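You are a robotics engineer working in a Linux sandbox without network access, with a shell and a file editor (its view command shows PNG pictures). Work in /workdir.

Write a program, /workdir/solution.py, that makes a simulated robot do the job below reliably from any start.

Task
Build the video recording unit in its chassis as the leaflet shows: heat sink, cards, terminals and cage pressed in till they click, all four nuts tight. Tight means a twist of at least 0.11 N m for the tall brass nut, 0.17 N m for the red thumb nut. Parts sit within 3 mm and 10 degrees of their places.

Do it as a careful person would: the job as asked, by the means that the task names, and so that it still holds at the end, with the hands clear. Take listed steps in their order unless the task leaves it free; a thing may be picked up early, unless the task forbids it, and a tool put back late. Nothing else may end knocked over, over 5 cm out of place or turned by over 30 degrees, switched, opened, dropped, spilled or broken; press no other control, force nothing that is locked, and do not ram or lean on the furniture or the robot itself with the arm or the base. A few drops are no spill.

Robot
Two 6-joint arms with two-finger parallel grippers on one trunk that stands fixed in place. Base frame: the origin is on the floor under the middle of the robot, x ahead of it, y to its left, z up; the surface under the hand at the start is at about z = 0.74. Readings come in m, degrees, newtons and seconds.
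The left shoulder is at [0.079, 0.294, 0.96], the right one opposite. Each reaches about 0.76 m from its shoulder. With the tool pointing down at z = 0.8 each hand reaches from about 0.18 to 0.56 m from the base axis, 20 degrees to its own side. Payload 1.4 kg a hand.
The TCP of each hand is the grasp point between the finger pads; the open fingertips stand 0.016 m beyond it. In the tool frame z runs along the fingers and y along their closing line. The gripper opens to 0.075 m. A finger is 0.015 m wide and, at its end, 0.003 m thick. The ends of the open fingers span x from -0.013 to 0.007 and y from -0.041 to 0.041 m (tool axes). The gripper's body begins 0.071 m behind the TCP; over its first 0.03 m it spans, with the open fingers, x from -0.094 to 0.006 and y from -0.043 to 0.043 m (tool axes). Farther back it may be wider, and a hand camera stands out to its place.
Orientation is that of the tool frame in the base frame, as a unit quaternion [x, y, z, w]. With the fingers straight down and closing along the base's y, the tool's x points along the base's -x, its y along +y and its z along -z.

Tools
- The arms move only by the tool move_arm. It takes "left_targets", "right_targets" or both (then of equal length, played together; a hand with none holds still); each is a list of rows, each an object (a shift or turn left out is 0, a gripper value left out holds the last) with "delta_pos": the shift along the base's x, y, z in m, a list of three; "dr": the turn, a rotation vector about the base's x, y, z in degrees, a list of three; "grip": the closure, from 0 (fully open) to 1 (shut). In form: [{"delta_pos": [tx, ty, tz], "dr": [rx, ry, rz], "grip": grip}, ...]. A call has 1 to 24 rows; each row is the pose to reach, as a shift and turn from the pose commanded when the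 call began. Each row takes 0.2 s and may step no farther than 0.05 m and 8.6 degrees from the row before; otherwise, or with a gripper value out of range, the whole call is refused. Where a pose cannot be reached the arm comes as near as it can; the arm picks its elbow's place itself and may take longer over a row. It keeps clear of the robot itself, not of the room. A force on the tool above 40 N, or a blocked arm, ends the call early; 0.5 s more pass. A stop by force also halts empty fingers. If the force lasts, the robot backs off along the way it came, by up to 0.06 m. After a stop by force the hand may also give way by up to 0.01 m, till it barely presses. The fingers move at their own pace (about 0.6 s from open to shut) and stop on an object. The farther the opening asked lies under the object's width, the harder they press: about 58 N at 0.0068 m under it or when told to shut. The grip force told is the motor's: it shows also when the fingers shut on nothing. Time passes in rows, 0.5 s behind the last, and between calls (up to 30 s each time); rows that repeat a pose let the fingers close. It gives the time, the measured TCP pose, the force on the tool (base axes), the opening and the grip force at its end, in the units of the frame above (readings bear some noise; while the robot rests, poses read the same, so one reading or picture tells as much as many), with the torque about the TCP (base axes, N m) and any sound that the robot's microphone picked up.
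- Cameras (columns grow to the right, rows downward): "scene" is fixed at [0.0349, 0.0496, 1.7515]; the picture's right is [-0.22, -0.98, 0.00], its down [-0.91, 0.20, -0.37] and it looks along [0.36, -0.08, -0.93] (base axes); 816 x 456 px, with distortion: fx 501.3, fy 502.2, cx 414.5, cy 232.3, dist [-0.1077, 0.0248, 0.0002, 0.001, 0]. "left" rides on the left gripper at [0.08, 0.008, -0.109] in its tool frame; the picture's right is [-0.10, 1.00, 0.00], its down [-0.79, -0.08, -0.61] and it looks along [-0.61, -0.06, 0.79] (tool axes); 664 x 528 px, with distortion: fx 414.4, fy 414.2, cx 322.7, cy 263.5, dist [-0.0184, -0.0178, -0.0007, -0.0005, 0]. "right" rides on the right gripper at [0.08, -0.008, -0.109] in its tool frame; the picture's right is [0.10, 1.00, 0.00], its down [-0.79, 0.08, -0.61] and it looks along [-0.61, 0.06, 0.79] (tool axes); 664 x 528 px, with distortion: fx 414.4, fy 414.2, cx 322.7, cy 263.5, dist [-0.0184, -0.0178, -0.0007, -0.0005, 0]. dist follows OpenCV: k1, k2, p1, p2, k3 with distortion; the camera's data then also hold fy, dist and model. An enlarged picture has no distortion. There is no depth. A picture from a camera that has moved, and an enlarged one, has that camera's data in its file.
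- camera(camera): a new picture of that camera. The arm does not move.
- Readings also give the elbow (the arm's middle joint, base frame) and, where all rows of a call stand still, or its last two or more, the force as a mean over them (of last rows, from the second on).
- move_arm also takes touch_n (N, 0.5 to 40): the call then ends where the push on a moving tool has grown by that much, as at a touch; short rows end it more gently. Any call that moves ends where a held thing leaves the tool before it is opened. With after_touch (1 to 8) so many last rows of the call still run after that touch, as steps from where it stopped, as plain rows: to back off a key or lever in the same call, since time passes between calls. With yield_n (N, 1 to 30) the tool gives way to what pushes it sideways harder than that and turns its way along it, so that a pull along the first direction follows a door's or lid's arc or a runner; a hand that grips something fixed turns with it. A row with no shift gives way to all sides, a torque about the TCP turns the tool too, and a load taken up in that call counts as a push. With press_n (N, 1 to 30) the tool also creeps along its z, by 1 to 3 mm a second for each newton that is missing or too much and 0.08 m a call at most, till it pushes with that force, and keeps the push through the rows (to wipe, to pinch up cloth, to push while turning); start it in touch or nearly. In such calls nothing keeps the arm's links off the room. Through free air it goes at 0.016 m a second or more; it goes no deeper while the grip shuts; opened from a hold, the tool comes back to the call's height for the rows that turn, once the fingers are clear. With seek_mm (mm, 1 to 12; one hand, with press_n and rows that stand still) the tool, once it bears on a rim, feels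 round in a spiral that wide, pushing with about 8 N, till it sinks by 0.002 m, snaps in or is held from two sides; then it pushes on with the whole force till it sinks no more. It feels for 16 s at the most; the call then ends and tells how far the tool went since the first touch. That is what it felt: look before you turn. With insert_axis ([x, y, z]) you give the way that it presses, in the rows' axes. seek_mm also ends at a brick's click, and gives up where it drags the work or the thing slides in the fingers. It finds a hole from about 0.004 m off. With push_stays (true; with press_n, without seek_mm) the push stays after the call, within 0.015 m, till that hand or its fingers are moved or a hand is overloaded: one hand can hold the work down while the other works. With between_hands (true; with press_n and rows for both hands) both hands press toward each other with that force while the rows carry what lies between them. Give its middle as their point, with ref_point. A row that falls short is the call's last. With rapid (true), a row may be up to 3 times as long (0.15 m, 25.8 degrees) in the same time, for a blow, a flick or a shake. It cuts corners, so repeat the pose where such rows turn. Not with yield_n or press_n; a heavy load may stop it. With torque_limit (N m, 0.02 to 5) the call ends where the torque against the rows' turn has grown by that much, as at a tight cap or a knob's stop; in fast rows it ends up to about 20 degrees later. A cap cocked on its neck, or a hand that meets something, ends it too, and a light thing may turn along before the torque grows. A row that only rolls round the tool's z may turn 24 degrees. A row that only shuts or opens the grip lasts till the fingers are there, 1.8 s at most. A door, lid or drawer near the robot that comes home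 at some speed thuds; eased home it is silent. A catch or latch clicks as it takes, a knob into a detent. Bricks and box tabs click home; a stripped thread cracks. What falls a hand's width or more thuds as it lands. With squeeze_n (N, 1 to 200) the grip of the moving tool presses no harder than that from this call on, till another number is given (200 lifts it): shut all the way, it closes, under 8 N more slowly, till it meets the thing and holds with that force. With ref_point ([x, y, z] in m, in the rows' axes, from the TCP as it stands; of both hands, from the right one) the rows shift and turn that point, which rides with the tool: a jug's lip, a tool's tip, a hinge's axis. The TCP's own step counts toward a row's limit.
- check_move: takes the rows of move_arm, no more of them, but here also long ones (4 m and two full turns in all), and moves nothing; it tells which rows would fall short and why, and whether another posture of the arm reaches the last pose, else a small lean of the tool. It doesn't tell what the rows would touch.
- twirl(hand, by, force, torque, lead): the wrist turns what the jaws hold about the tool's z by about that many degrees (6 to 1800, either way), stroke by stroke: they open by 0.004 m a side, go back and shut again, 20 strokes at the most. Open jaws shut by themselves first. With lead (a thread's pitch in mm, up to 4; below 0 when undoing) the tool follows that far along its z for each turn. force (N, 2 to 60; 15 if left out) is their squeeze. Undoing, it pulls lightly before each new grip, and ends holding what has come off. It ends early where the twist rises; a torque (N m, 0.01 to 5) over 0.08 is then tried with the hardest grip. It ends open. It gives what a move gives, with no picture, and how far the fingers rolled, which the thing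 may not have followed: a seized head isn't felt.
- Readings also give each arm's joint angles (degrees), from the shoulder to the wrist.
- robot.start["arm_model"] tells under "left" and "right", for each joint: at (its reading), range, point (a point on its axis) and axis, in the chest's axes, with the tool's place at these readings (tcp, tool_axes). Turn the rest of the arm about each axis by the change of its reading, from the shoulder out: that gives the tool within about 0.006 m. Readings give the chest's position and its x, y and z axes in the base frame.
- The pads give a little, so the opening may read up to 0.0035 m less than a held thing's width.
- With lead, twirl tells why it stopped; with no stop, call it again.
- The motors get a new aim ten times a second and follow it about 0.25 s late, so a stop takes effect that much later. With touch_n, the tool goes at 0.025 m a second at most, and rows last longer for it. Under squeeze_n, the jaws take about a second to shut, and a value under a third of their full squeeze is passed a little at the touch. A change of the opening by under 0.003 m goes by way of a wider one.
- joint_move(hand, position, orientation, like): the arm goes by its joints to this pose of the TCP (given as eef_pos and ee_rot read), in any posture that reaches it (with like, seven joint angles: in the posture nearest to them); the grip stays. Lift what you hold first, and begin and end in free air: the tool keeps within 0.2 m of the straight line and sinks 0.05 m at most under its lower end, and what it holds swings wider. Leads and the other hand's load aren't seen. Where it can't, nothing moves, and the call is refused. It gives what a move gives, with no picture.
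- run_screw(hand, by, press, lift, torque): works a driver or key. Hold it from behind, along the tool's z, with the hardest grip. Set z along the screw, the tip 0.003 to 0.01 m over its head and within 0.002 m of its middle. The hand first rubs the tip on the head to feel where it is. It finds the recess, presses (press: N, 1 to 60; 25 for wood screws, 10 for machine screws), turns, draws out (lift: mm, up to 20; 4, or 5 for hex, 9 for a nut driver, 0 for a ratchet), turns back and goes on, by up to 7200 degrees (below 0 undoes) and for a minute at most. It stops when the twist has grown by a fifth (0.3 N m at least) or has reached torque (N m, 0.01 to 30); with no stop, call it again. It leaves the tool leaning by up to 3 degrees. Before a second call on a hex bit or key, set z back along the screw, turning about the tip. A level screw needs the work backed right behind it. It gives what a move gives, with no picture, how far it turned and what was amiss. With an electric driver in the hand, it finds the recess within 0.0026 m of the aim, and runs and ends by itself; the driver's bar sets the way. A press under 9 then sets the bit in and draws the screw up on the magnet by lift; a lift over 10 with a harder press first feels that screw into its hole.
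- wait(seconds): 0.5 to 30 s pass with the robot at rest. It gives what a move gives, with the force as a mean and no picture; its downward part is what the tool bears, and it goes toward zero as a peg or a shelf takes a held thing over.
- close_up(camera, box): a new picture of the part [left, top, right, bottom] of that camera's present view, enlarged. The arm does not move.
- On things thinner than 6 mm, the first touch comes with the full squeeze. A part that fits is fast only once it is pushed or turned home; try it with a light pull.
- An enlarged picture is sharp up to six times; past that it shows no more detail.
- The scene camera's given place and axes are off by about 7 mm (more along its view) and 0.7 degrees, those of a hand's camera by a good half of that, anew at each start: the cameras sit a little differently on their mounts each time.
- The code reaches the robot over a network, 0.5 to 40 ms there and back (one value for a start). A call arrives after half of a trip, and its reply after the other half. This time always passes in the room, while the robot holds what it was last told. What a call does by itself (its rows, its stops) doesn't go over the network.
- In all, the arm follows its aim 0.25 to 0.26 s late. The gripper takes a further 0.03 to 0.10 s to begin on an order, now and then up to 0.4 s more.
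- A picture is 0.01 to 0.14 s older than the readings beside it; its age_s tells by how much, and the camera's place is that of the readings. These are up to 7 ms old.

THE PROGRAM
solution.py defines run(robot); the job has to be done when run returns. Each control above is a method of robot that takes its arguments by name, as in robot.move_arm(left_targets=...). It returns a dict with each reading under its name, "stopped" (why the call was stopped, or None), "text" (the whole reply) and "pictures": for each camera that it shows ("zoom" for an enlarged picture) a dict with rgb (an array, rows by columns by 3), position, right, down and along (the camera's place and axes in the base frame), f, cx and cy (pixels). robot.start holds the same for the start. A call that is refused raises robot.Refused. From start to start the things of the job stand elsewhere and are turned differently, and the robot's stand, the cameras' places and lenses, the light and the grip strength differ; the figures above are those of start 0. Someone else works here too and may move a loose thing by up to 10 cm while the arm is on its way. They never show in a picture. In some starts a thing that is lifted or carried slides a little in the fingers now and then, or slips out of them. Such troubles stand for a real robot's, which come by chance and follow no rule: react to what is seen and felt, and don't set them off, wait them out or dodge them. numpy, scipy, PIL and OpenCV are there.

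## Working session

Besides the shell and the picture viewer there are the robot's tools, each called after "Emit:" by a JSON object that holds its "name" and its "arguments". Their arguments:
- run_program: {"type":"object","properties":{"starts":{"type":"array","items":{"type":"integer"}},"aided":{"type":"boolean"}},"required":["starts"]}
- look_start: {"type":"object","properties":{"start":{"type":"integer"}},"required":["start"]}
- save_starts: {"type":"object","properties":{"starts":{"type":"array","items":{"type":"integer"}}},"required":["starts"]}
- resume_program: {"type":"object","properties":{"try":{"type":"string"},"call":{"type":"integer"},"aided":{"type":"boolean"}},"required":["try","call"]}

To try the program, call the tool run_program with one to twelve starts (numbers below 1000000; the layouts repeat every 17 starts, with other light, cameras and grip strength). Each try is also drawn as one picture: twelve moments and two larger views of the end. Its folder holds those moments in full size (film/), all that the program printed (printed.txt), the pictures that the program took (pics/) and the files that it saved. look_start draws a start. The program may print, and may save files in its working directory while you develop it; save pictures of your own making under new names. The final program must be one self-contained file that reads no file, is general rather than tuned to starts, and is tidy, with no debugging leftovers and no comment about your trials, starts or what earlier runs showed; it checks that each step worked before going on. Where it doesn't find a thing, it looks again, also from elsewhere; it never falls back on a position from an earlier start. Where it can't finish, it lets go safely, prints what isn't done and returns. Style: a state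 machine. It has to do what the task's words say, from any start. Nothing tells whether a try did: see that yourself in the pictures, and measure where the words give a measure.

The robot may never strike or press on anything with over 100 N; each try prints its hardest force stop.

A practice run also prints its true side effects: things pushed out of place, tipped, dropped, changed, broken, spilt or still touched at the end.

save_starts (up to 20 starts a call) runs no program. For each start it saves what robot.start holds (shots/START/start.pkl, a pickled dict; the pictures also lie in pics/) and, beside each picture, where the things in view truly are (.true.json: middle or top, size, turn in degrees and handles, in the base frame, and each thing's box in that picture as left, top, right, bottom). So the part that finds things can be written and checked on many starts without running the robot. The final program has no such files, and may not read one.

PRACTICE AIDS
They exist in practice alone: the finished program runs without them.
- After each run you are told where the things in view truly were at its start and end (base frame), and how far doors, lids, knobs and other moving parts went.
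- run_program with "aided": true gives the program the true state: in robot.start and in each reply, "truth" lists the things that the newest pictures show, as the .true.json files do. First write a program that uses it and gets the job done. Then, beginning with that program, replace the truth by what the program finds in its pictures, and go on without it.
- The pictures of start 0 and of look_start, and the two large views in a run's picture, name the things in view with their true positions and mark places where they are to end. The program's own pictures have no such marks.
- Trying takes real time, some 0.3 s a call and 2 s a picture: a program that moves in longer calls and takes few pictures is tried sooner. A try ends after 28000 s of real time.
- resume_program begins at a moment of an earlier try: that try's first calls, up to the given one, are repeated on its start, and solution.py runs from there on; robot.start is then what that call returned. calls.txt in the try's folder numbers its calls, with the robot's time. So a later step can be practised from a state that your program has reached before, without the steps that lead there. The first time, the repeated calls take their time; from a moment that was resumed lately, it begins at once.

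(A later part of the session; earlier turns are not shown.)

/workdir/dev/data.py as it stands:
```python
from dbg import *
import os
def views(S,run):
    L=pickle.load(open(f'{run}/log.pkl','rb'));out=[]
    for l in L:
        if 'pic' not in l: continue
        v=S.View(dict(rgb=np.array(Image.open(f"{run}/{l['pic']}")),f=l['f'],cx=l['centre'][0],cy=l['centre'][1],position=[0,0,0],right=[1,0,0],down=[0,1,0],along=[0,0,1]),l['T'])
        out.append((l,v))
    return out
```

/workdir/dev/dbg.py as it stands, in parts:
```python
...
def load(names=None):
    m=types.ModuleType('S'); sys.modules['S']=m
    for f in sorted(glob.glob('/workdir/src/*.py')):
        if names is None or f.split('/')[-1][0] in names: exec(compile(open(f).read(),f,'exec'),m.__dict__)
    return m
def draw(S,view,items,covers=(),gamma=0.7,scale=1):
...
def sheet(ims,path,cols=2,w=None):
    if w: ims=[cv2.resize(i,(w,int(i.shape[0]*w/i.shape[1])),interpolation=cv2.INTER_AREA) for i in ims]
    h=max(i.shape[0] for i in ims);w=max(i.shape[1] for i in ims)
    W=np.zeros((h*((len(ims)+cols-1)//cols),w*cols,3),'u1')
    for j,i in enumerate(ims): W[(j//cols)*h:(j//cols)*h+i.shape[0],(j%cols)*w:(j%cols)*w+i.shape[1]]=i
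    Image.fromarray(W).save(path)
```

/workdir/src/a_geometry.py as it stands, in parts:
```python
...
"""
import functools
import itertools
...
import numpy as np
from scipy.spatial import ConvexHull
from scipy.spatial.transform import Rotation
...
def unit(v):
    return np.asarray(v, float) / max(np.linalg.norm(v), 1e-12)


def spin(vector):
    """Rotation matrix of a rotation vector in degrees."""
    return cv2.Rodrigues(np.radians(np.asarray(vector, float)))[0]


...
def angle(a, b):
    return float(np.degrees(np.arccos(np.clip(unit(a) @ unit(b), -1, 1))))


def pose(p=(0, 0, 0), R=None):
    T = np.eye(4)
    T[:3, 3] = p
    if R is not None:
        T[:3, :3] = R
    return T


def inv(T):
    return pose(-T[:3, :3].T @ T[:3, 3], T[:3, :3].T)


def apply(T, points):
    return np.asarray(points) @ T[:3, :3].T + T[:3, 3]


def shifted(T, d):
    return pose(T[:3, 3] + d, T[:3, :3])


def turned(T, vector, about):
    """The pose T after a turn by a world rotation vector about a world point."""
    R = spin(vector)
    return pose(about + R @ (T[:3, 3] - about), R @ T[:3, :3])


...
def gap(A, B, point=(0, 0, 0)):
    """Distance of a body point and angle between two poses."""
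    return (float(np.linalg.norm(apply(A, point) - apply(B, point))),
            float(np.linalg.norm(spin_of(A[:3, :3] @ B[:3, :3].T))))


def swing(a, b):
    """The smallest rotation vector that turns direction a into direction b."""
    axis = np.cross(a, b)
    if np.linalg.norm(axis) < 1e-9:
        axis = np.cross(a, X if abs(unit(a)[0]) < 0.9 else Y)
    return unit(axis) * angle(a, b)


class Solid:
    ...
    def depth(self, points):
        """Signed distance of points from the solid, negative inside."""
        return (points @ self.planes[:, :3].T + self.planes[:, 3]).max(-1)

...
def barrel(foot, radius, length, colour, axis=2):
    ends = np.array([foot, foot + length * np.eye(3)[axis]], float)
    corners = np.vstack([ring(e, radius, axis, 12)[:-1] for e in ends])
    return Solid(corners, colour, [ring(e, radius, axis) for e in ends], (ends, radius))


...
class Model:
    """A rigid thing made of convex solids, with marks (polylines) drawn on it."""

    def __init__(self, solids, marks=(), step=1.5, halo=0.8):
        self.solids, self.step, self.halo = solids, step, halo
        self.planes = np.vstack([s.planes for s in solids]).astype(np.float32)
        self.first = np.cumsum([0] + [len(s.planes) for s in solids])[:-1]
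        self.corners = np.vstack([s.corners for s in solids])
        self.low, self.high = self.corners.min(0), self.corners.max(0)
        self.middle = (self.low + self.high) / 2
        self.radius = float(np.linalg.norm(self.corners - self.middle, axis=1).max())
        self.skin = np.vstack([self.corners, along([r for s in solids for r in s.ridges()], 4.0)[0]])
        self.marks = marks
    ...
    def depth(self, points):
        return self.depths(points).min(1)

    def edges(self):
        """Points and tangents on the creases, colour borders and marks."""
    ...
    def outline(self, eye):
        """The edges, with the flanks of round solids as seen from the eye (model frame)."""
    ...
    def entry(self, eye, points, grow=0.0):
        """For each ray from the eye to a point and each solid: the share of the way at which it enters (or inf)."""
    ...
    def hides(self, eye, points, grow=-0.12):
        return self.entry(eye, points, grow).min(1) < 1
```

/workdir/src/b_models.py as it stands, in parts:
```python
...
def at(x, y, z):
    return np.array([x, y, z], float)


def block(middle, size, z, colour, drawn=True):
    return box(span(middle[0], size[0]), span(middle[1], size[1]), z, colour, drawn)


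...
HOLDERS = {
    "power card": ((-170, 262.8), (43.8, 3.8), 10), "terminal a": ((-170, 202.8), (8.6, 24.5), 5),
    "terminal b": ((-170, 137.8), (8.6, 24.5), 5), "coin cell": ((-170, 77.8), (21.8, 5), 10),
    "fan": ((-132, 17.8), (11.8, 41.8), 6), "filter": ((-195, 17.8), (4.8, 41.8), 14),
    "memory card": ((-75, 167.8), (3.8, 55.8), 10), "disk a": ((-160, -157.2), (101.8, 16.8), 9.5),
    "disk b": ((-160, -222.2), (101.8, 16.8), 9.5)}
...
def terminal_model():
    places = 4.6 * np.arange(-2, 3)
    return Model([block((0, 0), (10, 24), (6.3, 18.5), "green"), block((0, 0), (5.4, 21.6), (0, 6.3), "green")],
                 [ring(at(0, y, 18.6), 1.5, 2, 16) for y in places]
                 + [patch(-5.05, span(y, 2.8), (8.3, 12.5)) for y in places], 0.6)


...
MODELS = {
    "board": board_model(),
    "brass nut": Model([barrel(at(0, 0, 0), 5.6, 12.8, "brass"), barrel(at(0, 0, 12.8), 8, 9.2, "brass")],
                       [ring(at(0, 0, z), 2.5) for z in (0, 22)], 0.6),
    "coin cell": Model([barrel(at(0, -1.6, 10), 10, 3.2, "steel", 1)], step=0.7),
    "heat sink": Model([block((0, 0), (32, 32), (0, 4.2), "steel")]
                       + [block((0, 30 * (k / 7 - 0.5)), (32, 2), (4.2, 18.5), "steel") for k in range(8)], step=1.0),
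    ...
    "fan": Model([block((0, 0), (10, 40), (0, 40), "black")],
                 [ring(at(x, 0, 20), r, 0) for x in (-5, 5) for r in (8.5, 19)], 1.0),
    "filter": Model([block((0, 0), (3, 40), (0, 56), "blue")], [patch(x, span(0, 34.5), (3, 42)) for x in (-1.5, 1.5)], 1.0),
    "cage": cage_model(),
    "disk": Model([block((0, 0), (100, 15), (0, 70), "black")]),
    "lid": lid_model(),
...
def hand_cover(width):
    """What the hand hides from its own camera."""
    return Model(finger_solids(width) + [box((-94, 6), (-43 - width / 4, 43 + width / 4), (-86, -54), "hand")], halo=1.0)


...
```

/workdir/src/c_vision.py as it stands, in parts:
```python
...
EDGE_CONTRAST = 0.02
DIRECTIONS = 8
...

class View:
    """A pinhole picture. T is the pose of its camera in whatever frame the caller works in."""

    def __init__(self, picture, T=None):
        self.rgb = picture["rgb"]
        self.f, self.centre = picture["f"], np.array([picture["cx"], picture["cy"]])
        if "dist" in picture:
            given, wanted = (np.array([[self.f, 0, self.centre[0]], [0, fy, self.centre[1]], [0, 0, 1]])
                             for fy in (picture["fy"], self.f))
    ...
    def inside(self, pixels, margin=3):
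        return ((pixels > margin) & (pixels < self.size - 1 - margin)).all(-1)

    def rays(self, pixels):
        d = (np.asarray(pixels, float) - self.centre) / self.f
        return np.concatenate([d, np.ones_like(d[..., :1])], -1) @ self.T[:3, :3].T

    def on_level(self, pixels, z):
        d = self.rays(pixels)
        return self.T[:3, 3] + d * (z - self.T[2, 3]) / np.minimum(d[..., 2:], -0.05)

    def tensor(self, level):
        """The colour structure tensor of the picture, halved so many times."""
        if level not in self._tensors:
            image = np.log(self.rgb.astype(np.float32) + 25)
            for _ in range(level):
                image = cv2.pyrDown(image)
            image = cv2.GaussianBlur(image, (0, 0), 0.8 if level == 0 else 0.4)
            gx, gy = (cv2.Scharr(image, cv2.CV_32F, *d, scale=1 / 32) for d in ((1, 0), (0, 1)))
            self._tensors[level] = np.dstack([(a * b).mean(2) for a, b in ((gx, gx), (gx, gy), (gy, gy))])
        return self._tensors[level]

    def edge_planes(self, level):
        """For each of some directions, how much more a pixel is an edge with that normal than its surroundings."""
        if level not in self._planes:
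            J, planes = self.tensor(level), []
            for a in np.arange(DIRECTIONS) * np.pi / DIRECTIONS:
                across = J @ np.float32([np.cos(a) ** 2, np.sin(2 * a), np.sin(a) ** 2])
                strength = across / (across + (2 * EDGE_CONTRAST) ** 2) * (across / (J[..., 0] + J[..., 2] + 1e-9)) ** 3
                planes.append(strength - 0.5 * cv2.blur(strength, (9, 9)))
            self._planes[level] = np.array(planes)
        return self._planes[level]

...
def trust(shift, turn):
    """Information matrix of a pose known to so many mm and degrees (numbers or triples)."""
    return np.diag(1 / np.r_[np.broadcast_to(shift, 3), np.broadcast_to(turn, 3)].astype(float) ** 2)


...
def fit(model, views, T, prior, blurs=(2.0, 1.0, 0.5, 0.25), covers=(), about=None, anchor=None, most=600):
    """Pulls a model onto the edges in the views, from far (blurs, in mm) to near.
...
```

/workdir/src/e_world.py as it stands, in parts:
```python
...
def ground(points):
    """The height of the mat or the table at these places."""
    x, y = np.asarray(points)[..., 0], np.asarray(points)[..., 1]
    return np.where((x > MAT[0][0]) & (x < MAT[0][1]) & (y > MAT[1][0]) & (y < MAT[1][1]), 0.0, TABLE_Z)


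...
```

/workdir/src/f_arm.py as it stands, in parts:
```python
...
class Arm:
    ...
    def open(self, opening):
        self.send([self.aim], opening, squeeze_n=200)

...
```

View /workdir/tmp/a.png

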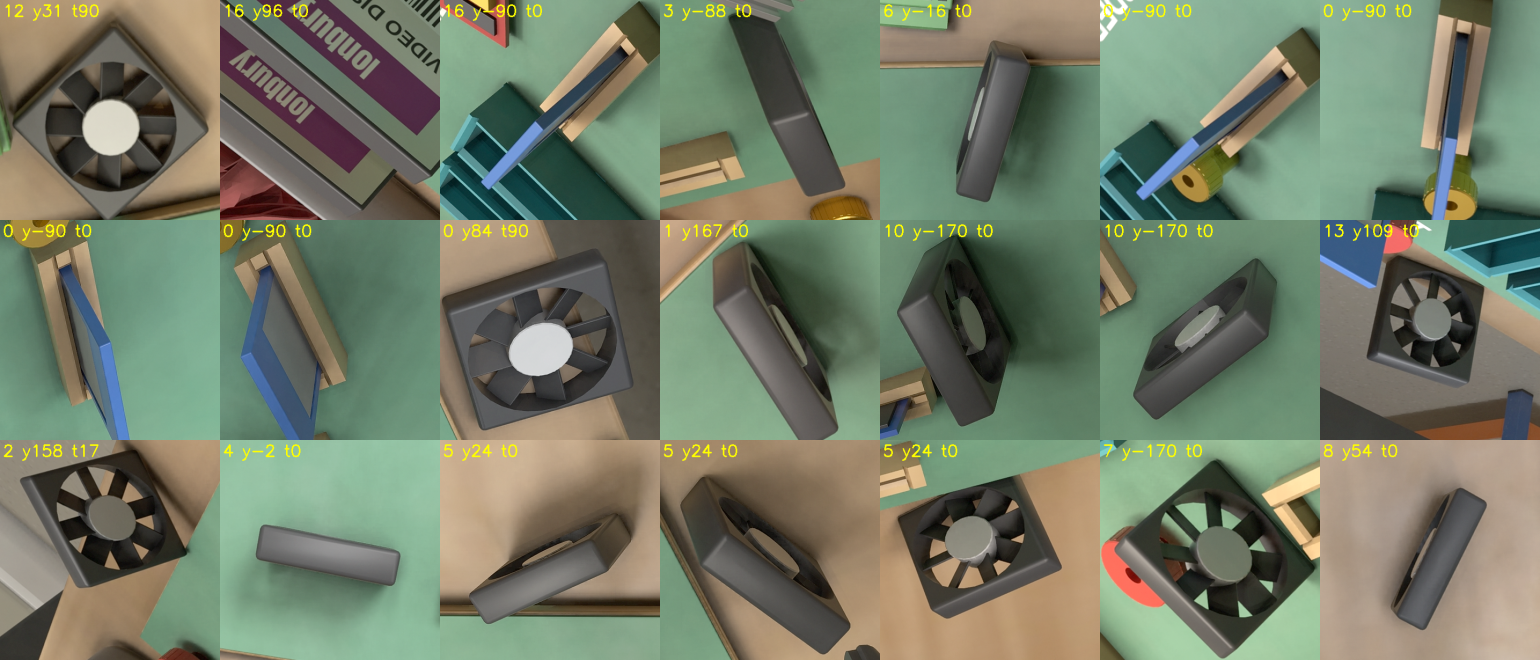

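```bash
cd /workdir; python - <<'EOF'
s=open('/workdir/src/a_geometry.py').read()
s=s.replace('''    """A rigid thing made of convex solids, with marks (polylines) drawn on it."""

    def __init__(self, solids, marks=(), step=1.5, halo=0.8):
        self.solids, self.step, self.halo = solids, step, halo''','''    """A rigid thing made of convex solids, with marks (polylines) drawn and paints (solids) laid on it."""

    def __init__(self, solids, marks=(), step=1.5, halo=0.8, paints=()):
        self.solids, self.step, self.halo, self.paints = solids, step, halo, paints''')
s+='''
    def colours_seen(self, eye, points):
        """The colour at which each ray from the eye through a point meets the model; empty where it misses."""
        entries = self.entry(eye, points)
        share = entries.min(1)
        names = np.array([s.colour for s in self.solids], "U8")[entries.argmin(1)]
        hits = eye + np.minimum(share, 9)[:, None] * (points - eye)
        for paint in self.paints:
            names[paint.depth(hits) < 0] = paint.colour
        return np.where(np.isfinite(share), names, "")
'''
open('/workdir/src/a_geometry.py','w').write(s)
s=open('/workdir/src/b_models.py').read()
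s=s.replace('''(8.3, 12.5)) for y in places], 0.6)''','''(8.3, 12.5)) for y in places], 0.6,
                 paints=[barrel(at(0, y, 18), 1.5, 1, "steel") for y in places]
                 + [block((-5, y), (1, 2.8), (8.3, 12.5), "black") for y in places])''')
s=s.replace('''for r in (8.5, 19)], 1.0),''','''for r in (7.5, 17)], 1.0,
                 paints=[barrel(at(-6, 0, 20), 7.5, 12, "white", 0)]),''')
s=s.replace('''(3, 42)) for x in (-1.5, 1.5)], 1.0),''','''(3, 42)) for x in (-1.5, 1.5)], 1.0,
                    paints=[block((0, 0), (4, 34.5), (3, 42), "steel")]),''')
s=s.replace('''"disk": Model([block((0, 0), (100, 15), (0, 70), "black")]),''','''"disk": Model([block((0, 0), (100, 15), (0, 70), "black")], paints=[block((0, 0), (94, 16), (3, 67), "label")]),''')
open('/workdir/src/b_models.py','w').write(s)
EOF
cat > src/i_search.py <<'EOF'

# ---------------------------------------------------------------------------------------------- finding the parts

CELLS, SHIFTS, FINE, SPINS = 10, 8, 4, 24
HALF_TURN = [np.eye(3), spin(180 * Z)]
SYMMETRIES = {"heat sink": HALF_TURN, "power card": HALF_TURN, "memory card": HALF_TURN, "filter": HALF_TURN,
              "cage": HALF_TURN, "disk": HALF_TURN, "coin cell": HALF_TURN,
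              "fan": [R @ spin(a * X) for R in HALF_TURN for a in (0, 90, 180, 270)]}
ROUND = {"brass nut": Z, "red nut": Z, "coin cell": Y}
ALWAYS_UPRIGHT = ("board", "lid")


def facing(direction):
    """A rotation whose z axis is the given direction."""
    return spin(swing(Z, direction))


def sight_lines(kind):
    """Directions from which a part looks different (its own frame)."""
    if kind in ROUND:
        return [spin(a * X) @ Z for a in range(0, 181, 12)]
    k = np.arange(170) + 0.5
    z = 1 - 2 * k / len(k)
    lines = np.c_[np.sqrt(1 - z * z)[:, None] * np.c_[np.cos(2.39996 * k), np.sin(2.39996 * k)], z]
    merit = np.array([lines @ R.T @ (0.3, 0.5, 0.8) for R in SYMMETRIES.get(kind, HALF_TURN[:1])])
    return lines[(merit[0] > merit.max(0) - 0.12) & ((z > 0.2) | (kind not in ALWAYS_UPRIGHT))]


@functools.lru_cache(3)
def templates(kind):
    """Rotations of a part relative to a camera, and for each the edges and colours that it shows, cell by cell."""
    model, side = MODELS[kind], 2 * CELLS + 3
    cell, distance = model.radius / CELLS, max(280, 4 * model.radius)
    grid = np.array([(u, v, 0) for u in np.arange(-CELLS, CELLS, 0.7) for v in np.arange(-CELLS, CELLS, 0.7)])
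    rotations, blocks = [], []
    turns = np.array([spin(a * Z) for a in np.arange(SPINS) * 360 / SPINS])
    for line in sight_lines(kind):
        R, eye = facing(-line), model.middle + distance * line
        p, t = model.outline(eye)
        keep = ~model.hides(eye, p)
        p, t = (p[keep] - model.middle) @ R, t[keep] @ R
        names = model.colours_seen(eye, model.middle + cell * grid @ R.T)
        places = np.vstack([p * distance / (distance + p[:, 2:]) / cell, grid[names != ""]])
        weights = np.r_[np.hypot(t[:, 0], t[:, 1]) * model.step / cell, np.full(len(places) - len(p), 0.49)]
        normals = np.arctan2(t[:, 0], -t[:, 1]) / np.pi + 2 * np.arange(SPINS)[:, None] / SPINS
        planes = np.c_[np.round(normals * DIRECTIONS).astype(int) % DIRECTIONS,
                       np.tile([DIRECTIONS + COLOURS.index(n) for n in names[names != ""]], (SPINS, 1))]
        u, v = np.clip(np.round(places @ turns[:, :2].transpose(0, 2, 1)).astype(int) + CELLS + 1, 0, side - 1).T
        rows = np.broadcast_to(np.arange(SPINS)[:, None], planes.shape)
        block_ = sparse.csr_matrix((np.tile(weights, SPINS).astype(np.float32),
                                    (rows.ravel(), ((planes * side + v.T) * side + u.T).ravel())),
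                                   (SPINS, (DIRECTIONS + len(COLOURS)) * side * side))
        block_.data = np.minimum(block_.data, np.where(block_.indices < DIRECTIONS * side * side, 1, 2)).astype(np.float32)
        blocks.append(block_)
        rotations.append(turns @ R.T)
    return np.vstack(rotations), sparse.vstack(blocks).tocsr()


def hidden(view, pixels, covers, depth):
    """Which pixels are outside the picture or show one of the covers nearer than depth."""
    eye, ends = view.T[:3, 3], view.T[:3, 3] + depth * view.rays(pixels)
    result = ~view.inside(pixels, 0)
    for model, T in covers:
        result |= model.hides(apply(inv(T), eye), apply(inv(T), ends), model.halo)
    return result


def rough_poses(kind, view, place, covers, white, count):
    """The poses near a place that best explain the edges and colours there, whichever way up."""
    model, eye = MODELS[kind], view.T[:3, 3]
    cell, distance, side = model.radius / CELLS, np.linalg.norm(place - eye), 2 * (CELLS + SHIFTS) + 3
    R = view.T[:3, :3] @ facing(view.T[:3, :3].T @ (place - eye))
    patch_ = view.redrawn(R, FINE * distance / cell, FINE * side)
    J = patch_.tensor(0)
    planes = [edge_strength(J, k * np.pi / DIRECTIONS) for k in range(DIRECTIONS)]
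    planes = [cv2.dilate(p, np.ones((5, 5))) for p in planes]
    planes = np.dstack([p - 0.15 - 0.5 * cv2.blur(p, (31, 31)) for p in planes] + [COLOUR_WEIGHT * colour_odds(patch_.rgb, white)])
    planes = planes.reshape(side, FINE, side, FINE, -1).mean((1, 3))
    centres = FINE * np.stack(np.meshgrid(np.arange(side), np.arange(side)), -1).reshape(-1, 2) + (FINE - 1) / 2
    pixels = view.pixels(eye + 100 * patch_.rays(centres))
    planes[hidden(view, pixels, covers, (place - eye) @ view.T[:3, 2]).reshape(side, side)] = 0
    windows = np.lib.stride_tricks.sliding_window_view(planes.transpose(2, 0, 1), (2 * SHIFTS + 1,) * 2, (1, 2))
    rotations, matrix = templates(kind)
    scores = matrix @ windows.reshape(-1, (2 * SHIFTS + 1) ** 2).astype(np.float32)
    rotations, best = R @ rotations, scores.max(1)
    lean = np.degrees(np.arccos(np.clip(np.abs(rotations[:, 2]).max(1), 0, 1)))
    merit = best - 0.004 * best.max() * np.maximum(lean - 8, 0)
    if kind in ALWAYS_UPRIGHT:
        merit[rotations[:, 2, 2] < 0.85] = -np.inf
    poses = []
    while len(poses) < count and np.isfinite(merit.max()):
        k = merit.argmax()
        dv, du = np.divmod(scores[k].argmax(), 2 * SHIFTS + 1)
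        middle = place + cell * R @ (du - SHIFTS, dv - SHIFTS, 0)
        poses.append(pose(middle - rotations[k] @ model.middle, rotations[k]))
        merit[likeness(kind, rotations, rotations[k]) < 22] = -np.inf
    return poses


def likeness(kind, rotations, R):
    """The angle between each of a stack of rotations and R, apart from turns that leave the part the same."""
    twins = np.array([R @ S for S in SYMMETRIES.get(kind, HALF_TURN[:1])])
    if kind in ROUND:
        cosines = (rotations @ ROUND[kind]) @ (twins @ ROUND[kind]).T
    else:
        cosines = (np.einsum("...ij,kij->...k", rotations, twins) - 1) / 2
    return np.degrees(np.arccos(np.clip(cosines.max(-1), -1, 1)))


def lowered(model, T, way):
    """The pose moved along a direction till the part touches the mat or the table."""
    for _ in range(3):
        points = apply(T, model.skin)
        T = shifted(T, -way / way[2] * np.percentile(points[:, 2] - ground(points), 1))
    return T


def levelled(kind, T):
    """The nearest pose in which the part lies square, and the angle to it."""
    model, up = MODELS[kind], T[2, :3]
    ups = [sign * axis for axis in np.eye(3) for sign in (1, -1)]
    if kind in ROUND:
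        ups = [ROUND[kind], -ROUND[kind], unit(up - (up @ ROUND[kind]) * ROUND[kind] + 1e-9 * X)]
    turn = swing(T[:3, :3] @ max(ups, key=lambda axis: axis @ up), Z)
    return turned(T, turn, apply(T, model.middle)), np.linalg.norm(turn)


def colour_match(model, T, view, covers, white):
    """The mean odds of the model's colours where it shows, and the area that shows (in squared radii)."""
    eye, middle = view.T[:3, 3], apply(T, model.middle)
    steps = np.linspace(-1, 1, 41) * model.radius
    points = middle + np.stack(np.meshgrid(steps, steps, [0]), -1).reshape(-1, 3) @ facing(middle - eye).T
    names = model.colours_seen(apply(inv(T), eye), apply(inv(T), points))
    pixels = view.pixels(points[names != ""])
    shown = ~hidden(view, pixels, covers, (middle - eye) @ view.T[:3, 2])
    if shown.sum() < 10:
        return 0.0, 0.0
    u, v = np.round(pixels[shown]).astype(int).T
    odds = colour_odds(view.smooth()[v, u][None], white)[0]
    return float(odds[np.arange(len(u)), [COLOURS.index(n) for n in names[names != ""][shown]]].mean()), len(u) / 400


def refined(kind, view, T, covers, white, blurs):
    """Fits a part that lies loose, square on the ground if the picture allows that."""
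    model, eye = MODELS[kind], view.T[:3, 3]
    T = lowered(model, T, apply(T, model.middle) - eye)
    found = fit(model, [view], T, trust((10, 10, 3), 15), blurs, covers, most=250)
    square, lean = levelled(kind, found.T)
    if lean < 9:
        square = lowered(model, square, apply(square, model.middle) - eye)
        if gap(square, found.T, model.middle)[0] < 7:
            square = fit(model, [view], square, trust((5, 5, 0.5), (0.4, 0.4, 10)), blurs[-3:], covers, most=250)
            found = square if square.score > found.score - 0.035 else found
    found.colour, area = colour_match(model, found.T, view, covers, white)
    length = found.count * model.step / model.radius * max(len(model.edges()[0]) / 750, 1)
    found.merit = CELLS * (found.score - 0.3) * length + COLOUR_WEIGHT * CELLS ** 2 * found.colour * area
    return found


def recognise(kind, view, place, covers, white):
    """The best fit of a part near a place."""
    cell = MODELS[kind].radius / CELLS
    blurs = tuple(np.geomspace(cell, max(0.22, cell / 14), 5))
    return max((refined(kind, view, T, covers, white, blurs) for T in rough_poses(kind, view, place, covers, white, 7)),
               key=lambda found: found.merit)
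EOF
python - <<'EOF'
s=open('/workdir/src/a_geometry.py').read()
s=s.replace("from scipy.spatial import ConvexHull","from scipy import sparse\nfrom scipy.spatial import ConvexHull")
open('/workdir/src/a_geometry.py','w').write(s)
s=open('/workdir/src/c_vision.py').read()
s=s.replace('''class View:''','''COLOURS = ["mat", "wood", "green", "pcb", "brass", "yellow", "red", "teal", "blue", "steel", "black", "white", "label"]
COLOUR_WEIGHT = 0.1


def colour_odds(rgb, white):
    return np.zeros(rgb.shape[:2] + (len(COLOURS),), np.float32)


def edge_strength(J, direction):
    """How clearly each pixel of a structure tensor lies on an edge whose normal has that angle (radians)."""
    across = J @ np.float32([np.cos(direction) ** 2, np.sin(2 * direction), np.sin(direction) ** 2])
    return across / (across + (2 * EDGE_CONTRAST) ** 2) * (across / (J[..., 0] + J[..., 2] + 1e-9)) ** 3


class View:''')
a=s.index("            J, planes = self.tensor(level), []");b=s.index("        return self._planes[level]")
s=s[:a]+'''            planes = [edge_strength(self.tensor(level), k * np.pi / DIRECTIONS) for k in range(DIRECTIONS)]
            self._planes[level] = np.array([p - 0.5 * cv2.blur(p, (9, 9)) for p in planes])
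'''+s[b:]
s=s.replace('''    def tensor(self, level):''','''    def redrawn(self, R, f, size):
        """The picture as a camera in the same place would show it, with other axes, focal length and size."""
        other = copy.copy(self)
        other.T, other.f, other.size = pose(self.T[:3, 3], R), f, np.array([size, size])
        other.centre, other._tensors, other._planes = (other.size - 1) / 2, {}, {}
        source, target = (np.array([[v.f, 0, v.centre[0]], [0, v.f, v.centre[1]], [0, 0, 1]]) @ v.T[:3, :3].T
                          for v in (self, other))
        other.rgb = cv2.warpPerspective(cv2.GaussianBlur(self.rgb, (0, 0), max(0.4 * self.f / f, 0.3)),
                                        target @ np.linalg.inv(source), (size, size), borderMode=cv2.BORDER_REPLICATE)
        return other

    def smooth(self):
        return cv2.blur(self.rgb, (3, 3))

    def tensor(self, level):''')
open('/workdir/src/c_vision.py','w').write(s)
s=open('/workdir/src/a_geometry.py').read()
s=s.replace("import functools","import copy\nimport functools")
open('/workdir/src/a_geometry.py','w').write(s)
EOF
cat >> dev/data.py <<'EOF'
KIND={'main board':'board','coin cell':'coin cell','cooling fan':'fan','dust filter':'filter','video disk':'disk','recorder lid':'lid','tall brass nut':'brass nut','heat sink':'heat sink','memory card':'memory card','power card':'power card','alarm terminal':'terminal','disk cage':'cage','red thumb nut':'red nut'}
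RUNS=[r for r in sorted(glob.glob('/workdir/runs/01[01]_start*')) if os.path.exists(r+'/log.pkl')]
def verdict(S,kind,T,t,K):
    m=S.MODELS[kind];c=np.array(t['centre'])*1000-K
    d=S.apply(T,m.middle)-c;tilt=S.angle(T[:3,2],S.Z)
    dt=abs(tilt-t['tilt'])
    if kind=='fan': dt=min(abs(S.angle(T[:3,:3]@a,S.Z)-t['tilt']) for a in (S.Y,-S.Y,S.Z,-S.Z))
    if kind=='coin cell': dt=0
    dy=0
    if kind not in S.ROUND and t['tilt']<30 and tilt<30:
        dy=np.degrees(np.arctan2(T[1,0],T[0,0]))-90-t['yaw'];p=180 if kind in S.SYMMETRIES else 360
        dy=abs((dy+p/2)%p-p/2)
    return np.linalg.norm(d),dt,dy
EOF
cat > tmp/t15.py <<'EOF'
import sys,time,json,re; sys.path.insert(0,'/workdir/dev')
from data import *
S=load();globals().update({k:v for k,v in S.__dict__.items() if not k.startswith('_')})
rng=np.random.default_rng(0)
items=[]
for r in RUNS:
    for l in pickle.load(open(r+'/log.pkl','rb')):
        if l['name']=='zoom' and l['thing']['name'] in KIND: items.append((KIND[l['thing']['name']],r,l))
res=[]
for kind in sys.argv[2:] or sorted(set(i[0] for i in items)):
    t0=time.time();out=[];n=0
    for k,r,l in items:
        if k!=kind: continue
        v=S.View(dict(rgb=np.array(Image.open(f"{r}/{l['pic']}")),f=l['f'],cx=l['centre'][0],cy=l['centre'][1],position=[0,0,0],right=[1,0,0],down=[0,1,0],along=[0,0,1]),l['T'])
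        c=np.array(l['thing']['centre'])*1000-l['K'];cov=[(hand_cover(75),l['tool'])]
        W=pickle.load(open('tmp/white.pkl','rb'))[r,l['side']] if os.path.exists('tmp/white.pkl') else None
        f=recognise(kind,v,c+rng.normal(0,.15*MODELS[kind].radius,3)*(1,1,.3),cov,W)
        e=verdict(S,kind,f.T,l['thing'],l['K']);ok=e[0]<6 and e[1]<7 and e[2]<7;n+=1
        res.append(dict(kind=kind,run=r,l=l,T=f.T,ok=ok,score=f.score,colour=f.colour,merit=f.merit,e=e))
        if not ok: out.append('%s/%s(%.0f,%.0f,%.0f;%.2f,%.1f)'%(r.split('start')[1],l['pic'][3:5],*e,f.score,f.colour))
    g=[x for x in res if x['kind']==kind and x['ok']]
    print(kind,'%d/%d %.1fs'%(len(g),n,(time.time()-t0)/n),'score',np.percentile([x['score'] for x in g] or [0],[0,20,50]),'colour',np.percentile([x['colour'] for x in g] or [0],[0,20,50]),*out,flush=True)
pickle.dump(res,open(f'tmp/res{sys.argv[1]}.pkl','wb'))
EOF
rm -f tmp/white.pkl; export OMP_NUM_THREADS=1; python tmp/t15.py A board 'brass nut' 'coin cell' fan filter 'heat sink' > tmp/oA 2>&1 & python tmp/t15.py B cage disk lid 'memory card' 'power card' 'red nut' terminal; wait; cat tmp/oA
```

```text
cage 7/15 0.7s score [0.8  0.83 0.85] colour [0. 0. 0.] 16/07(26,48,0;0.42,0.0) 6/03(34,50,0;0.47,0.0) 0/07(7,3,3;0.62,0.0) 0/10(54,63,0;0.44,0.0) 10/03(47,54,0;0.45,0.0) 2/17(12,1,1;0.85,0.0) 4/02(41,53,0;0.54,0.0) 7/03(9,13,1;0.56,0.0)
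disk 0/4 0.5s score [0. 0. 0.] colour [0. 0. 0.] 16/04(4,62,0;0.79,0.0) 16/05(8,20,5;0.63,0.0) 0/03(10,62,0;0.75,0.0) 0/04(11,23,6;0.65,0.0)
lid 1/8 0.6s score [0.77 0.77 0.77] colour [0. 0. 0.] 16/28(16,8,1;0.66,0.0) 3/08(19,9,5;0.51,0.0) 10/26(35,15,0;0.50,0.0) 2/10(41,1,177;0.51,0.0) 4/25(34,20,0;0.70,0.0) 7/28(22,13,0;0.65,0.0) 8/28(1,0,180;0.81,0.0)
memory card 4/4 0.6s score [0.43 0.59 0.7 ] colour [0. 0. 0.]
power card 15/16 0.6s score [0.77 0.81 0.83] colour [0. 0. 0.] 2/15(12,3,0;0.80,0.0)
red nut 13/19 0.5s score [0.38 0.58 0.75] colour [0. 0. 0.] 12/04(7,0,0;0.51,0.0) 6/04(39,27,0;0.68,0.0) 0/11(14,21,0;0.66,0.0) 2/04(7,29,0;0.46,0.0) 5/03(39,159,0;0.40,0.0) 8/03(16,24,0;0.67,0.0)
terminal 22/44 0.6s score [0.48 0.68 0.76] colour [0. 0. 0.] 12/02(7,2,1;0.69,0.0) 12/10(7,21,0;0.60,0.0) 3/13(2,0,180;0.71,0.0) 6/02(1,0,179;0.73,0.0) 0/21(4,0,180;0.81,0.0) 0/27(6,1,1;0.71,0.0) 0/30(4,0,180;0.76,0.0) 1/10(6,1,179;0.76,0.0) 1/17(13,1,1;0.65,0.0) 1/20(12,1,1;0.66,0.0) 13/05(1,0,180;0.79,0.0) 2/03(19,0,5;0.39,0.0) 2/25(5,0,180;0.74,0.0) 4/12(4,1,180;0.79,0.0) 4/13(6,1,179;0.74,0.0) 5/01(4,0,179;0.77,0.0) 5/19(5,0,179;0.77,0.0) 5/31(7,0,1;0.72,0.0) 7/12(4,8,0;0.68,0.0) 7/31(8,3,0;0.75,0.0) 8/05(0,0,180;0.76,0.0) 8/24(6,2,180;0.79,0.0)
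board 14/14 0.9s score [0.71 0.78 0.79] colour [0. 0. 0.]
brass nut 27/46 0.4s score [0.49 0.73 0.77] colour [0. 0. 0.] 12/16(9,15,0;0.84,0.0) 6/06(7,1,0;0.80,0.0) 0/09(9,1,0;0.72,0.0) 0/14(8,2,0;0.80,0.0) 0/26(7,1,0;0.76,0.0) 1/01(6,1,0;0.78,0.0) 1/05(9,2,0;0.80,0.0) 1/19(9,2,0;0.78,0.0) 1/23(8,2,0;0.79,0.0) 13/10(4,9,0;0.88,0.0) 2/02(20,4,0;0.58,0.0) 2/06(9,2,0;0.73,0.0) 2/11(8,1,0;0.74,0.0) 2/20(8,1,0;0.75,0.0) 2/24(9,2,0;0.65,0.0) 4/20(13,62,0;0.63,0.0) 4/27(10,2,0;0.74,0.0) 4/28(16,133,0;0.47,0.0) 5/22(8,2,0;0.80,0.0)
coin cell 1/2 0.4s score [0.57 0.57 0.57] colour [0. 0. 0.] 0/01(14,0,0;0.53,0.0)
fan 5/16 0.4s score [0.36 0.53 0.59] colour [0. 0. 0.] 16/02(75,70,0;0.70,0.0) 3/07(10,15,0;0.78,0.0) 1/08(4,8,3;0.59,0.0) 10/01(33,27,80;0.83,0.0) 10/10(6,1,0;0.55,0.0) 13/01(13,3,1;0.50,0.0) 2/01(27,10,11;0.48,0.0) 4/08(3,11,0;0.80,0.0) 5/10(6,0,1;0.66,0.0) 5/15(32,23,24;0.64,0.0) 8/10(5,11,0;0.87,0.0)
filter 0/5 0.5s score [0. 0. 0.] colour [0. 0. 0.] 16/03(9,90,0;0.49,0.0) 0/02(1,180,0;0.73,0.0) 0/13(8,78,0;0.76,0.0) 0/25(11,90,0;0.50,0.0) 0/32(6,4,1;0.72,0.0)
heat sink 14/19 0.6s score [0.47 0.76 0.84] colour [0. 0. 0.] 16/17(3,15,2;0.67,0.0) 0/15(1,11,4;0.60,0.0) 13/11(6,61,0;0.43,0.0) 7/07(9,34,0;0.41,0.0) 8/12(3,14,1;0.59,0.0)
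```

```bash
cd /workdir; cat >> dev/data.py <<'EOF'
def vw(S,r,l): return S.View(dict(rgb=np.array(Image.open(f"{r}/{l['pic']}")),f=l['f'],cx=l['centre'][0],cy=l['centre'][1],position=[0,0,0],right=[1,0,0],down=[0,1,0],along=[0,0,1]),l['T'])
EOF
cat > tmp/t16.py <<'EOF'
import sys,time,json,re; sys.path.insert(0,'/workdir/dev')
from data import *
S=load();globals().update({k:v for k,v in S.__dict__.items() if not k.startswith('_')})
rng=np.random.default_rng(0)
import collections
W={};D=collections.defaultdict(list)
L=lambda c:np.log(c.astype(float)+6)
for r in RUNS:
    V=[(l,v) for l,v in views(S,r) if l['name']=='survey' and l['score']>0]
    for side in SIDES:
        sam=collections.defaultdict(list)
        for l,v in V:
            if l['side']!=side: continue
            th=[(np.array(t['centre'])*1000-l['K'],np.linalg.norm(t['size'])*500) for t in l['truth'] if 'size' in t]
            px=rng.uniform(3,HAND_SIZE-4,(1500,2));px=px[~hidden(v,px,[(Model(hand_cover(75).solids,halo=4),l['tool']),(TRUNK,pose(-l['K'])),(SURROUNDINGS,HERE)],900)]
            eye=v.T[:3,3];d=v.rays(px);d/=np.linalg.norm(d,axis=1,keepdims=True)
            ok=np.ones(len(px),bool)
            for c,rad in th: ok&=np.linalg.norm(np.cross(c-eye,d),axis=1)>rad+3
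            n=KIT.colours_seen(eye,eye+900*d);g=v.on_level(px,-10)
            n[(n=='')&(g[:,0]>-290)&(g[:,0]<200)&(np.abs(g[:,1])<450)]='table'
            u,w=px.round().astype(int).T
            for name in ('mat','wood','table'): sam[name].append(L(v.smooth()[w,u][ok&(n==name)]))
        W[r,side]=np.median(np.vstack(sam['mat']),0)
        for name in sam: D[name].append(np.vstack(sam[name])-W[r,side])
pickle.dump(W,open('tmp/white.pkl','wb'))
print(np.exp(np.array(list(W.values()))).round().astype(int).tolist())
for x in pickle.load(open('tmp/resA.pkl','rb'))+pickle.load(open('tmp/resB.pkl','rb')):
    if not(x['e'][0]<13 and x['e'][1]<16 and x['e'][2]<8 and x['score']>.55): continue
    v=vw(S,x['run'],x['l']);m=MODELS[x['kind']];T=x['T'];eye=v.T[:3,3];mid=apply(T,m.middle)
    P=mid+np.c_[rng.uniform(-1,1,(1500,2))*m.radius,np.zeros(1500)]@facing(mid-eye).T
    n=m.colours_seen(apply(inv(T),eye),apply(inv(T),P));px=v.pixels(P);ok=(n!='')&~hidden(v,px,[(hand_cover(75),x['l']['tool'])],900)
    u,w=px[ok].round().astype(int).T;c=L(v.smooth()[w,u])-W[x['run'],x['l']['side']]
    for name in set(n[ok]): D[name].append(c[n[ok]==name])
D={k:np.vstack(v) for k,v in D.items()};pickle.dump(D,open('tmp/colours.pkl','wb'))
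ims=[]
for k,c in D.items():
    f=np.c_[c[:,0]-c[:,1],c[:,2]-c[:,1],c.mean(1)];c=c[rng.permutation(len(c))[:4000]];f=np.c_[c[:,0]-c[:,1],c[:,2]-c[:,1],c.mean(1)]
    im=np.full((240,480,3),255,'u1');col=np.clip(np.exp(c+np.log([90,135,95]))-6,0,230)
    for o in (0,240): cv2.line(im,(o+90,0),(o+90,240),(200,200,200));cv2.line(im,(o,120),(o+240,120),(200,200,200));cv2.line(im,(o,0),(o,240),(0,0,0))
    for a,b in zip(f,col):
        im[np.clip(int(120-a[1]*60),0,239),np.clip(int(90+a[0]*60),0,239)]=b;im[np.clip(int(120-a[2]*50),0,239),240+np.clip(int(90+a[0]*60),0,239)]=b
    cv2.putText(im,'%s %d'%(k,len(D[k])),(5,15),0,.5,(0,0,0));ims.append(im)
sheet(ims,'tmp/a.png',3)
EOF
rm -f tmp/a.png; OMP_NUM_THREADS=1 python tmp/t16.py
```

```text
[[98, 140, 98], [89, 131, 93], [93, 131, 100], [81, 116, 90], [111, 154, 115], [92, 133, 97], [94, 138, 107], [93, 132, 100], [96, 136, 108], [90, 136, 106], [106, 146, 110], [85, 127, 100], [79, 115, 87], [100, 144, 107], [88, 129, 104], [92, 136, 110], [96, 138, 105], [102, 149, 112], [112, 162, 128], [114, 176, 143], [110, 158, 120], [92, 129, 96], [123, 167, 122], [109, 159, 122], [98, 145, 120], [83, 125, 99]]
```

View /workdir/tmp/a.png

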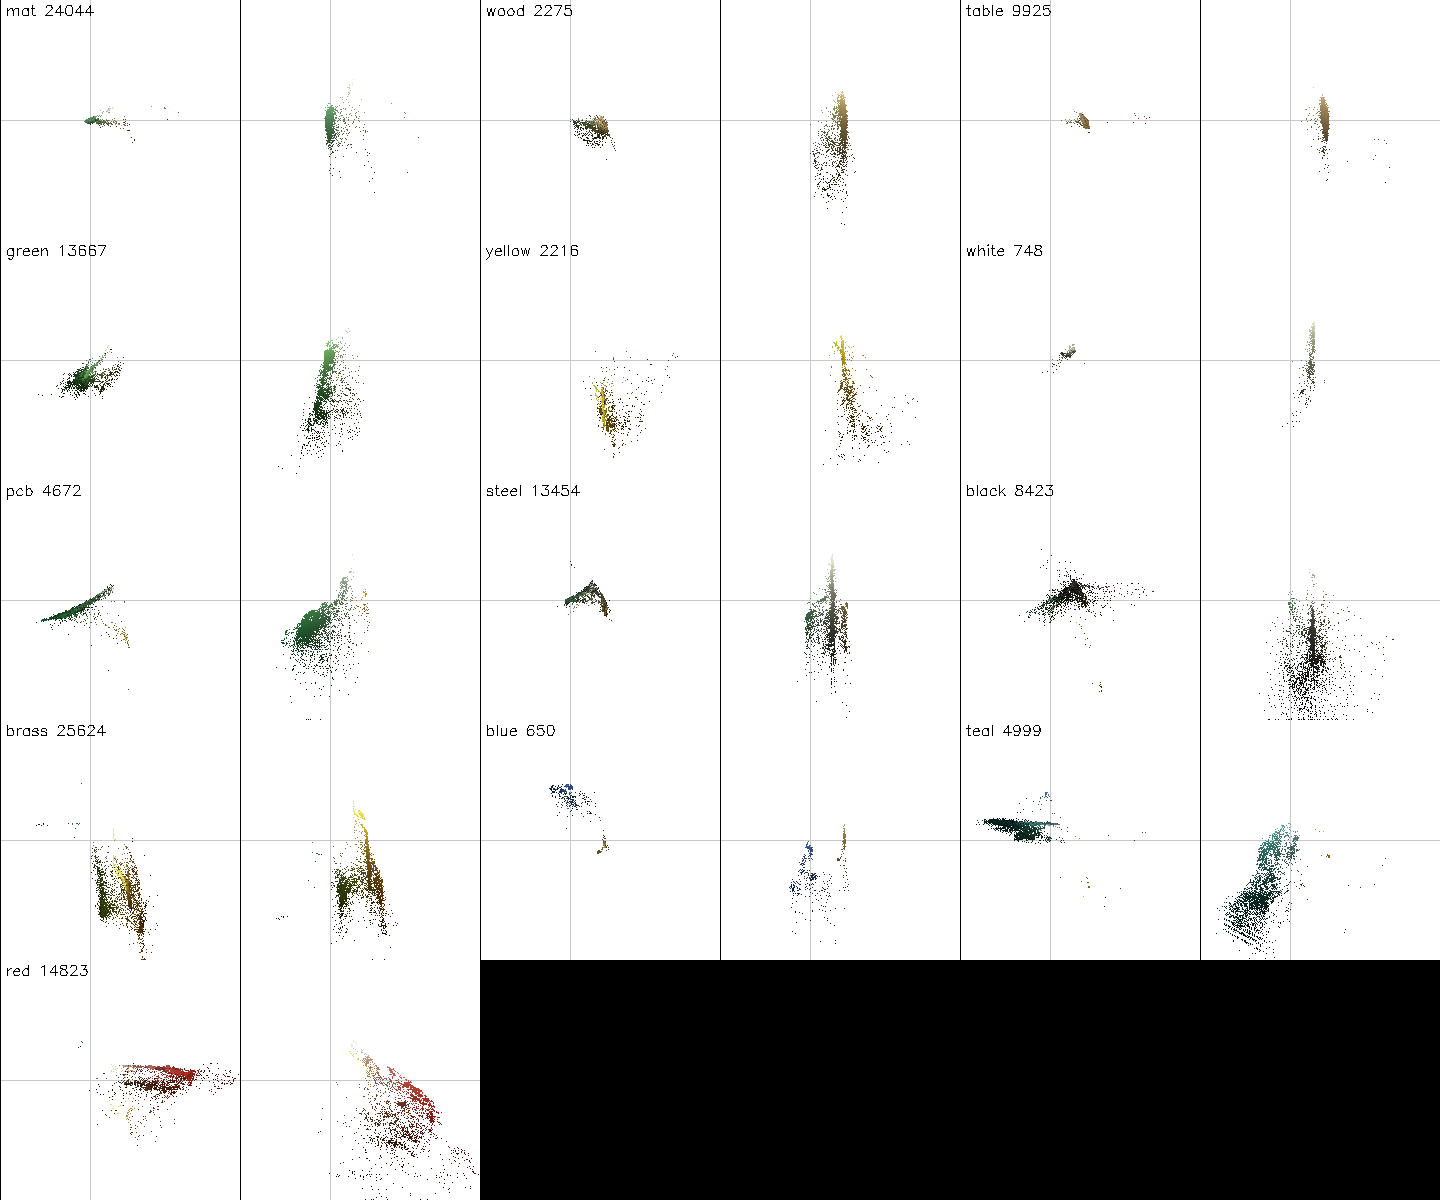

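```bash
cd /workdir; cat dev/measure.py; cat > tmp/t17.py <<'EOF'
import sys,time,json,re; sys.path.insert(0,'/workdir/dev')
from data import *
S=load();globals().update({k:v for k,v in S.__dict__.items() if not k.startswith('_')})
R=pickle.load(open('tmp/resA.pkl','rb'))+pickle.load(open('tmp/resB.pkl','rb'))
ims=[]
for kind,n in (('brass nut',4),('red nut',4),('terminal',4),('heat sink',2),('fan',2),('power card',2)):
    for x in [x for x in R if x['kind']==kind and x['e'][0]<10 and x['e'][1]<4 and x['score']>.58][1::3][:n]:
        v=vw(S,x['run'],x['l']);m=MODELS[kind];c=apply(x['T'],m.middle)
        v=v.redrawn(v.T[:3,:3]@facing(v.T[:3,:3].T@(c-v.T[:3,3])),130/m.radius*np.linalg.norm(c-v.T[:3,3]),260)
        ims.append(draw(S,v,[(m,x['T'])]))
sheet(ims,'tmp/a.png',6)
EOF
rm -f tmp/a.png; OMP_NUM_THREADS=1 python tmp/t17.py
```

```text
"""parametric fit of model dimensions to pictures"""
from dbg import *
S=load('abcd')
globals().update({k:v for k,v in S.__dict__.items() if not k.startswith('_')})
def param_fit(make,P,groups,Ts,blurs=(1.0,0.6,0.35,0.25,0.2),covers=None,fixed=(),sig=1.5):
    """make(P)->Model; groups: list of lists of views sharing one pose Ts[k]"""
    names=[n for n in P if n not in fixed]; P=dict(P); P0=dict(P); Ts=list(Ts)
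    def lines(m): return [l for s in m.solids for l in s.lines]+[np.array(l) for l in m.marks]
    def segs(m): return np.vstack([np.stack([l[:-1],l[1:]],1) for l in lines(m)])
    for blur in blurs:
        m=make(P); A=segs(m); D=[]
        for n in names: D.append((segs(make({**P,n:P[n]+.01}))-A)/.01)
        D=np.array(D)
        data=[]
        for k,vs in enumerate(groups):
            for v in vs:
                p,t=seen_edges(m,Ts[k],v,covers[k] if covers else (),5000)
                if len(p)<4: continue
                d=A[:,1]-A[:,0]; s=np.clip(((p[:,None]-A[:,0])*d).sum(2)/(d*d).sum(1),0,1)
                dist=np.linalg.norm(A[:,0]+s[...,None]*d-p[:,None],axis=2); j=dist.argmin(1); s=s[np.arange(len(p)),j]
                dp=D[:,j,0]*(1-s)[:,None]+D[:,j,1]*s[:,None]
                w=apply(Ts[k],p); px,nr=image_normals(v,w,t@Ts[k][:3,:3].T)
                sg=max(blur*v.f/np.median(apply(inv(v.T),w)[:,2]),.7)
                data.append((k,v,p,dp,px,nr,sg,v.crossings(px,nr,3*sg)))
        x=np.zeros(len(names)); N=len(names)+6*len(groups)
        for it in range(8):
            H=np.eye(N)*1e-3;b=np.zeros(N)
            H[:len(names),:len(names)]+=np.eye(len(names))/sig**2; b[:len(names)]-=(np.array([P[n]-P0[n] for n in names])+x)/sig**2
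            for k,v,p,dp,px,nr,sg,(o,st) in data:
                w=apply(Ts[k],p+np.tensordot(x,dp,1)); now=((v.pixels(w)-px)*nr).sum(1)
                way,wt=nearest_crossing(o,st,now,sg); Jp=pixel_rates(v,w,nr,Ts[k][:3,3])
                J=np.zeros((len(p),N)); J[:,len(names)+6*k:len(names)+6*k+6]=Jp; J[:,:len(names)]=np.einsum('pni,ni->np',dp@Ts[k][:3,:3].T,Jp[:,:3])
                wt=wt/sg**2*.3; H+=J.T@(J*wt[:,None]); b+=J.T@(wt*way)
            st=np.linalg.solve(H,b)*1.3; x+=st[:len(names)]
            for k in range(len(groups)):
                q=st[len(names)+6*k:][:6]; Ts[k]=shifted(turned(Ts[k],q[3:],Ts[k][:3,3]),q[:3])
        for n,d in zip(names,x): P[n]+=d
    sd=np.sqrt(np.diag(np.linalg.inv(H)))
    print(', '.join(f'{n}={P[n]:.2f}'+('?' if e>.25 else '') for n,e in zip(names,sd)))
    return P,Ts
```

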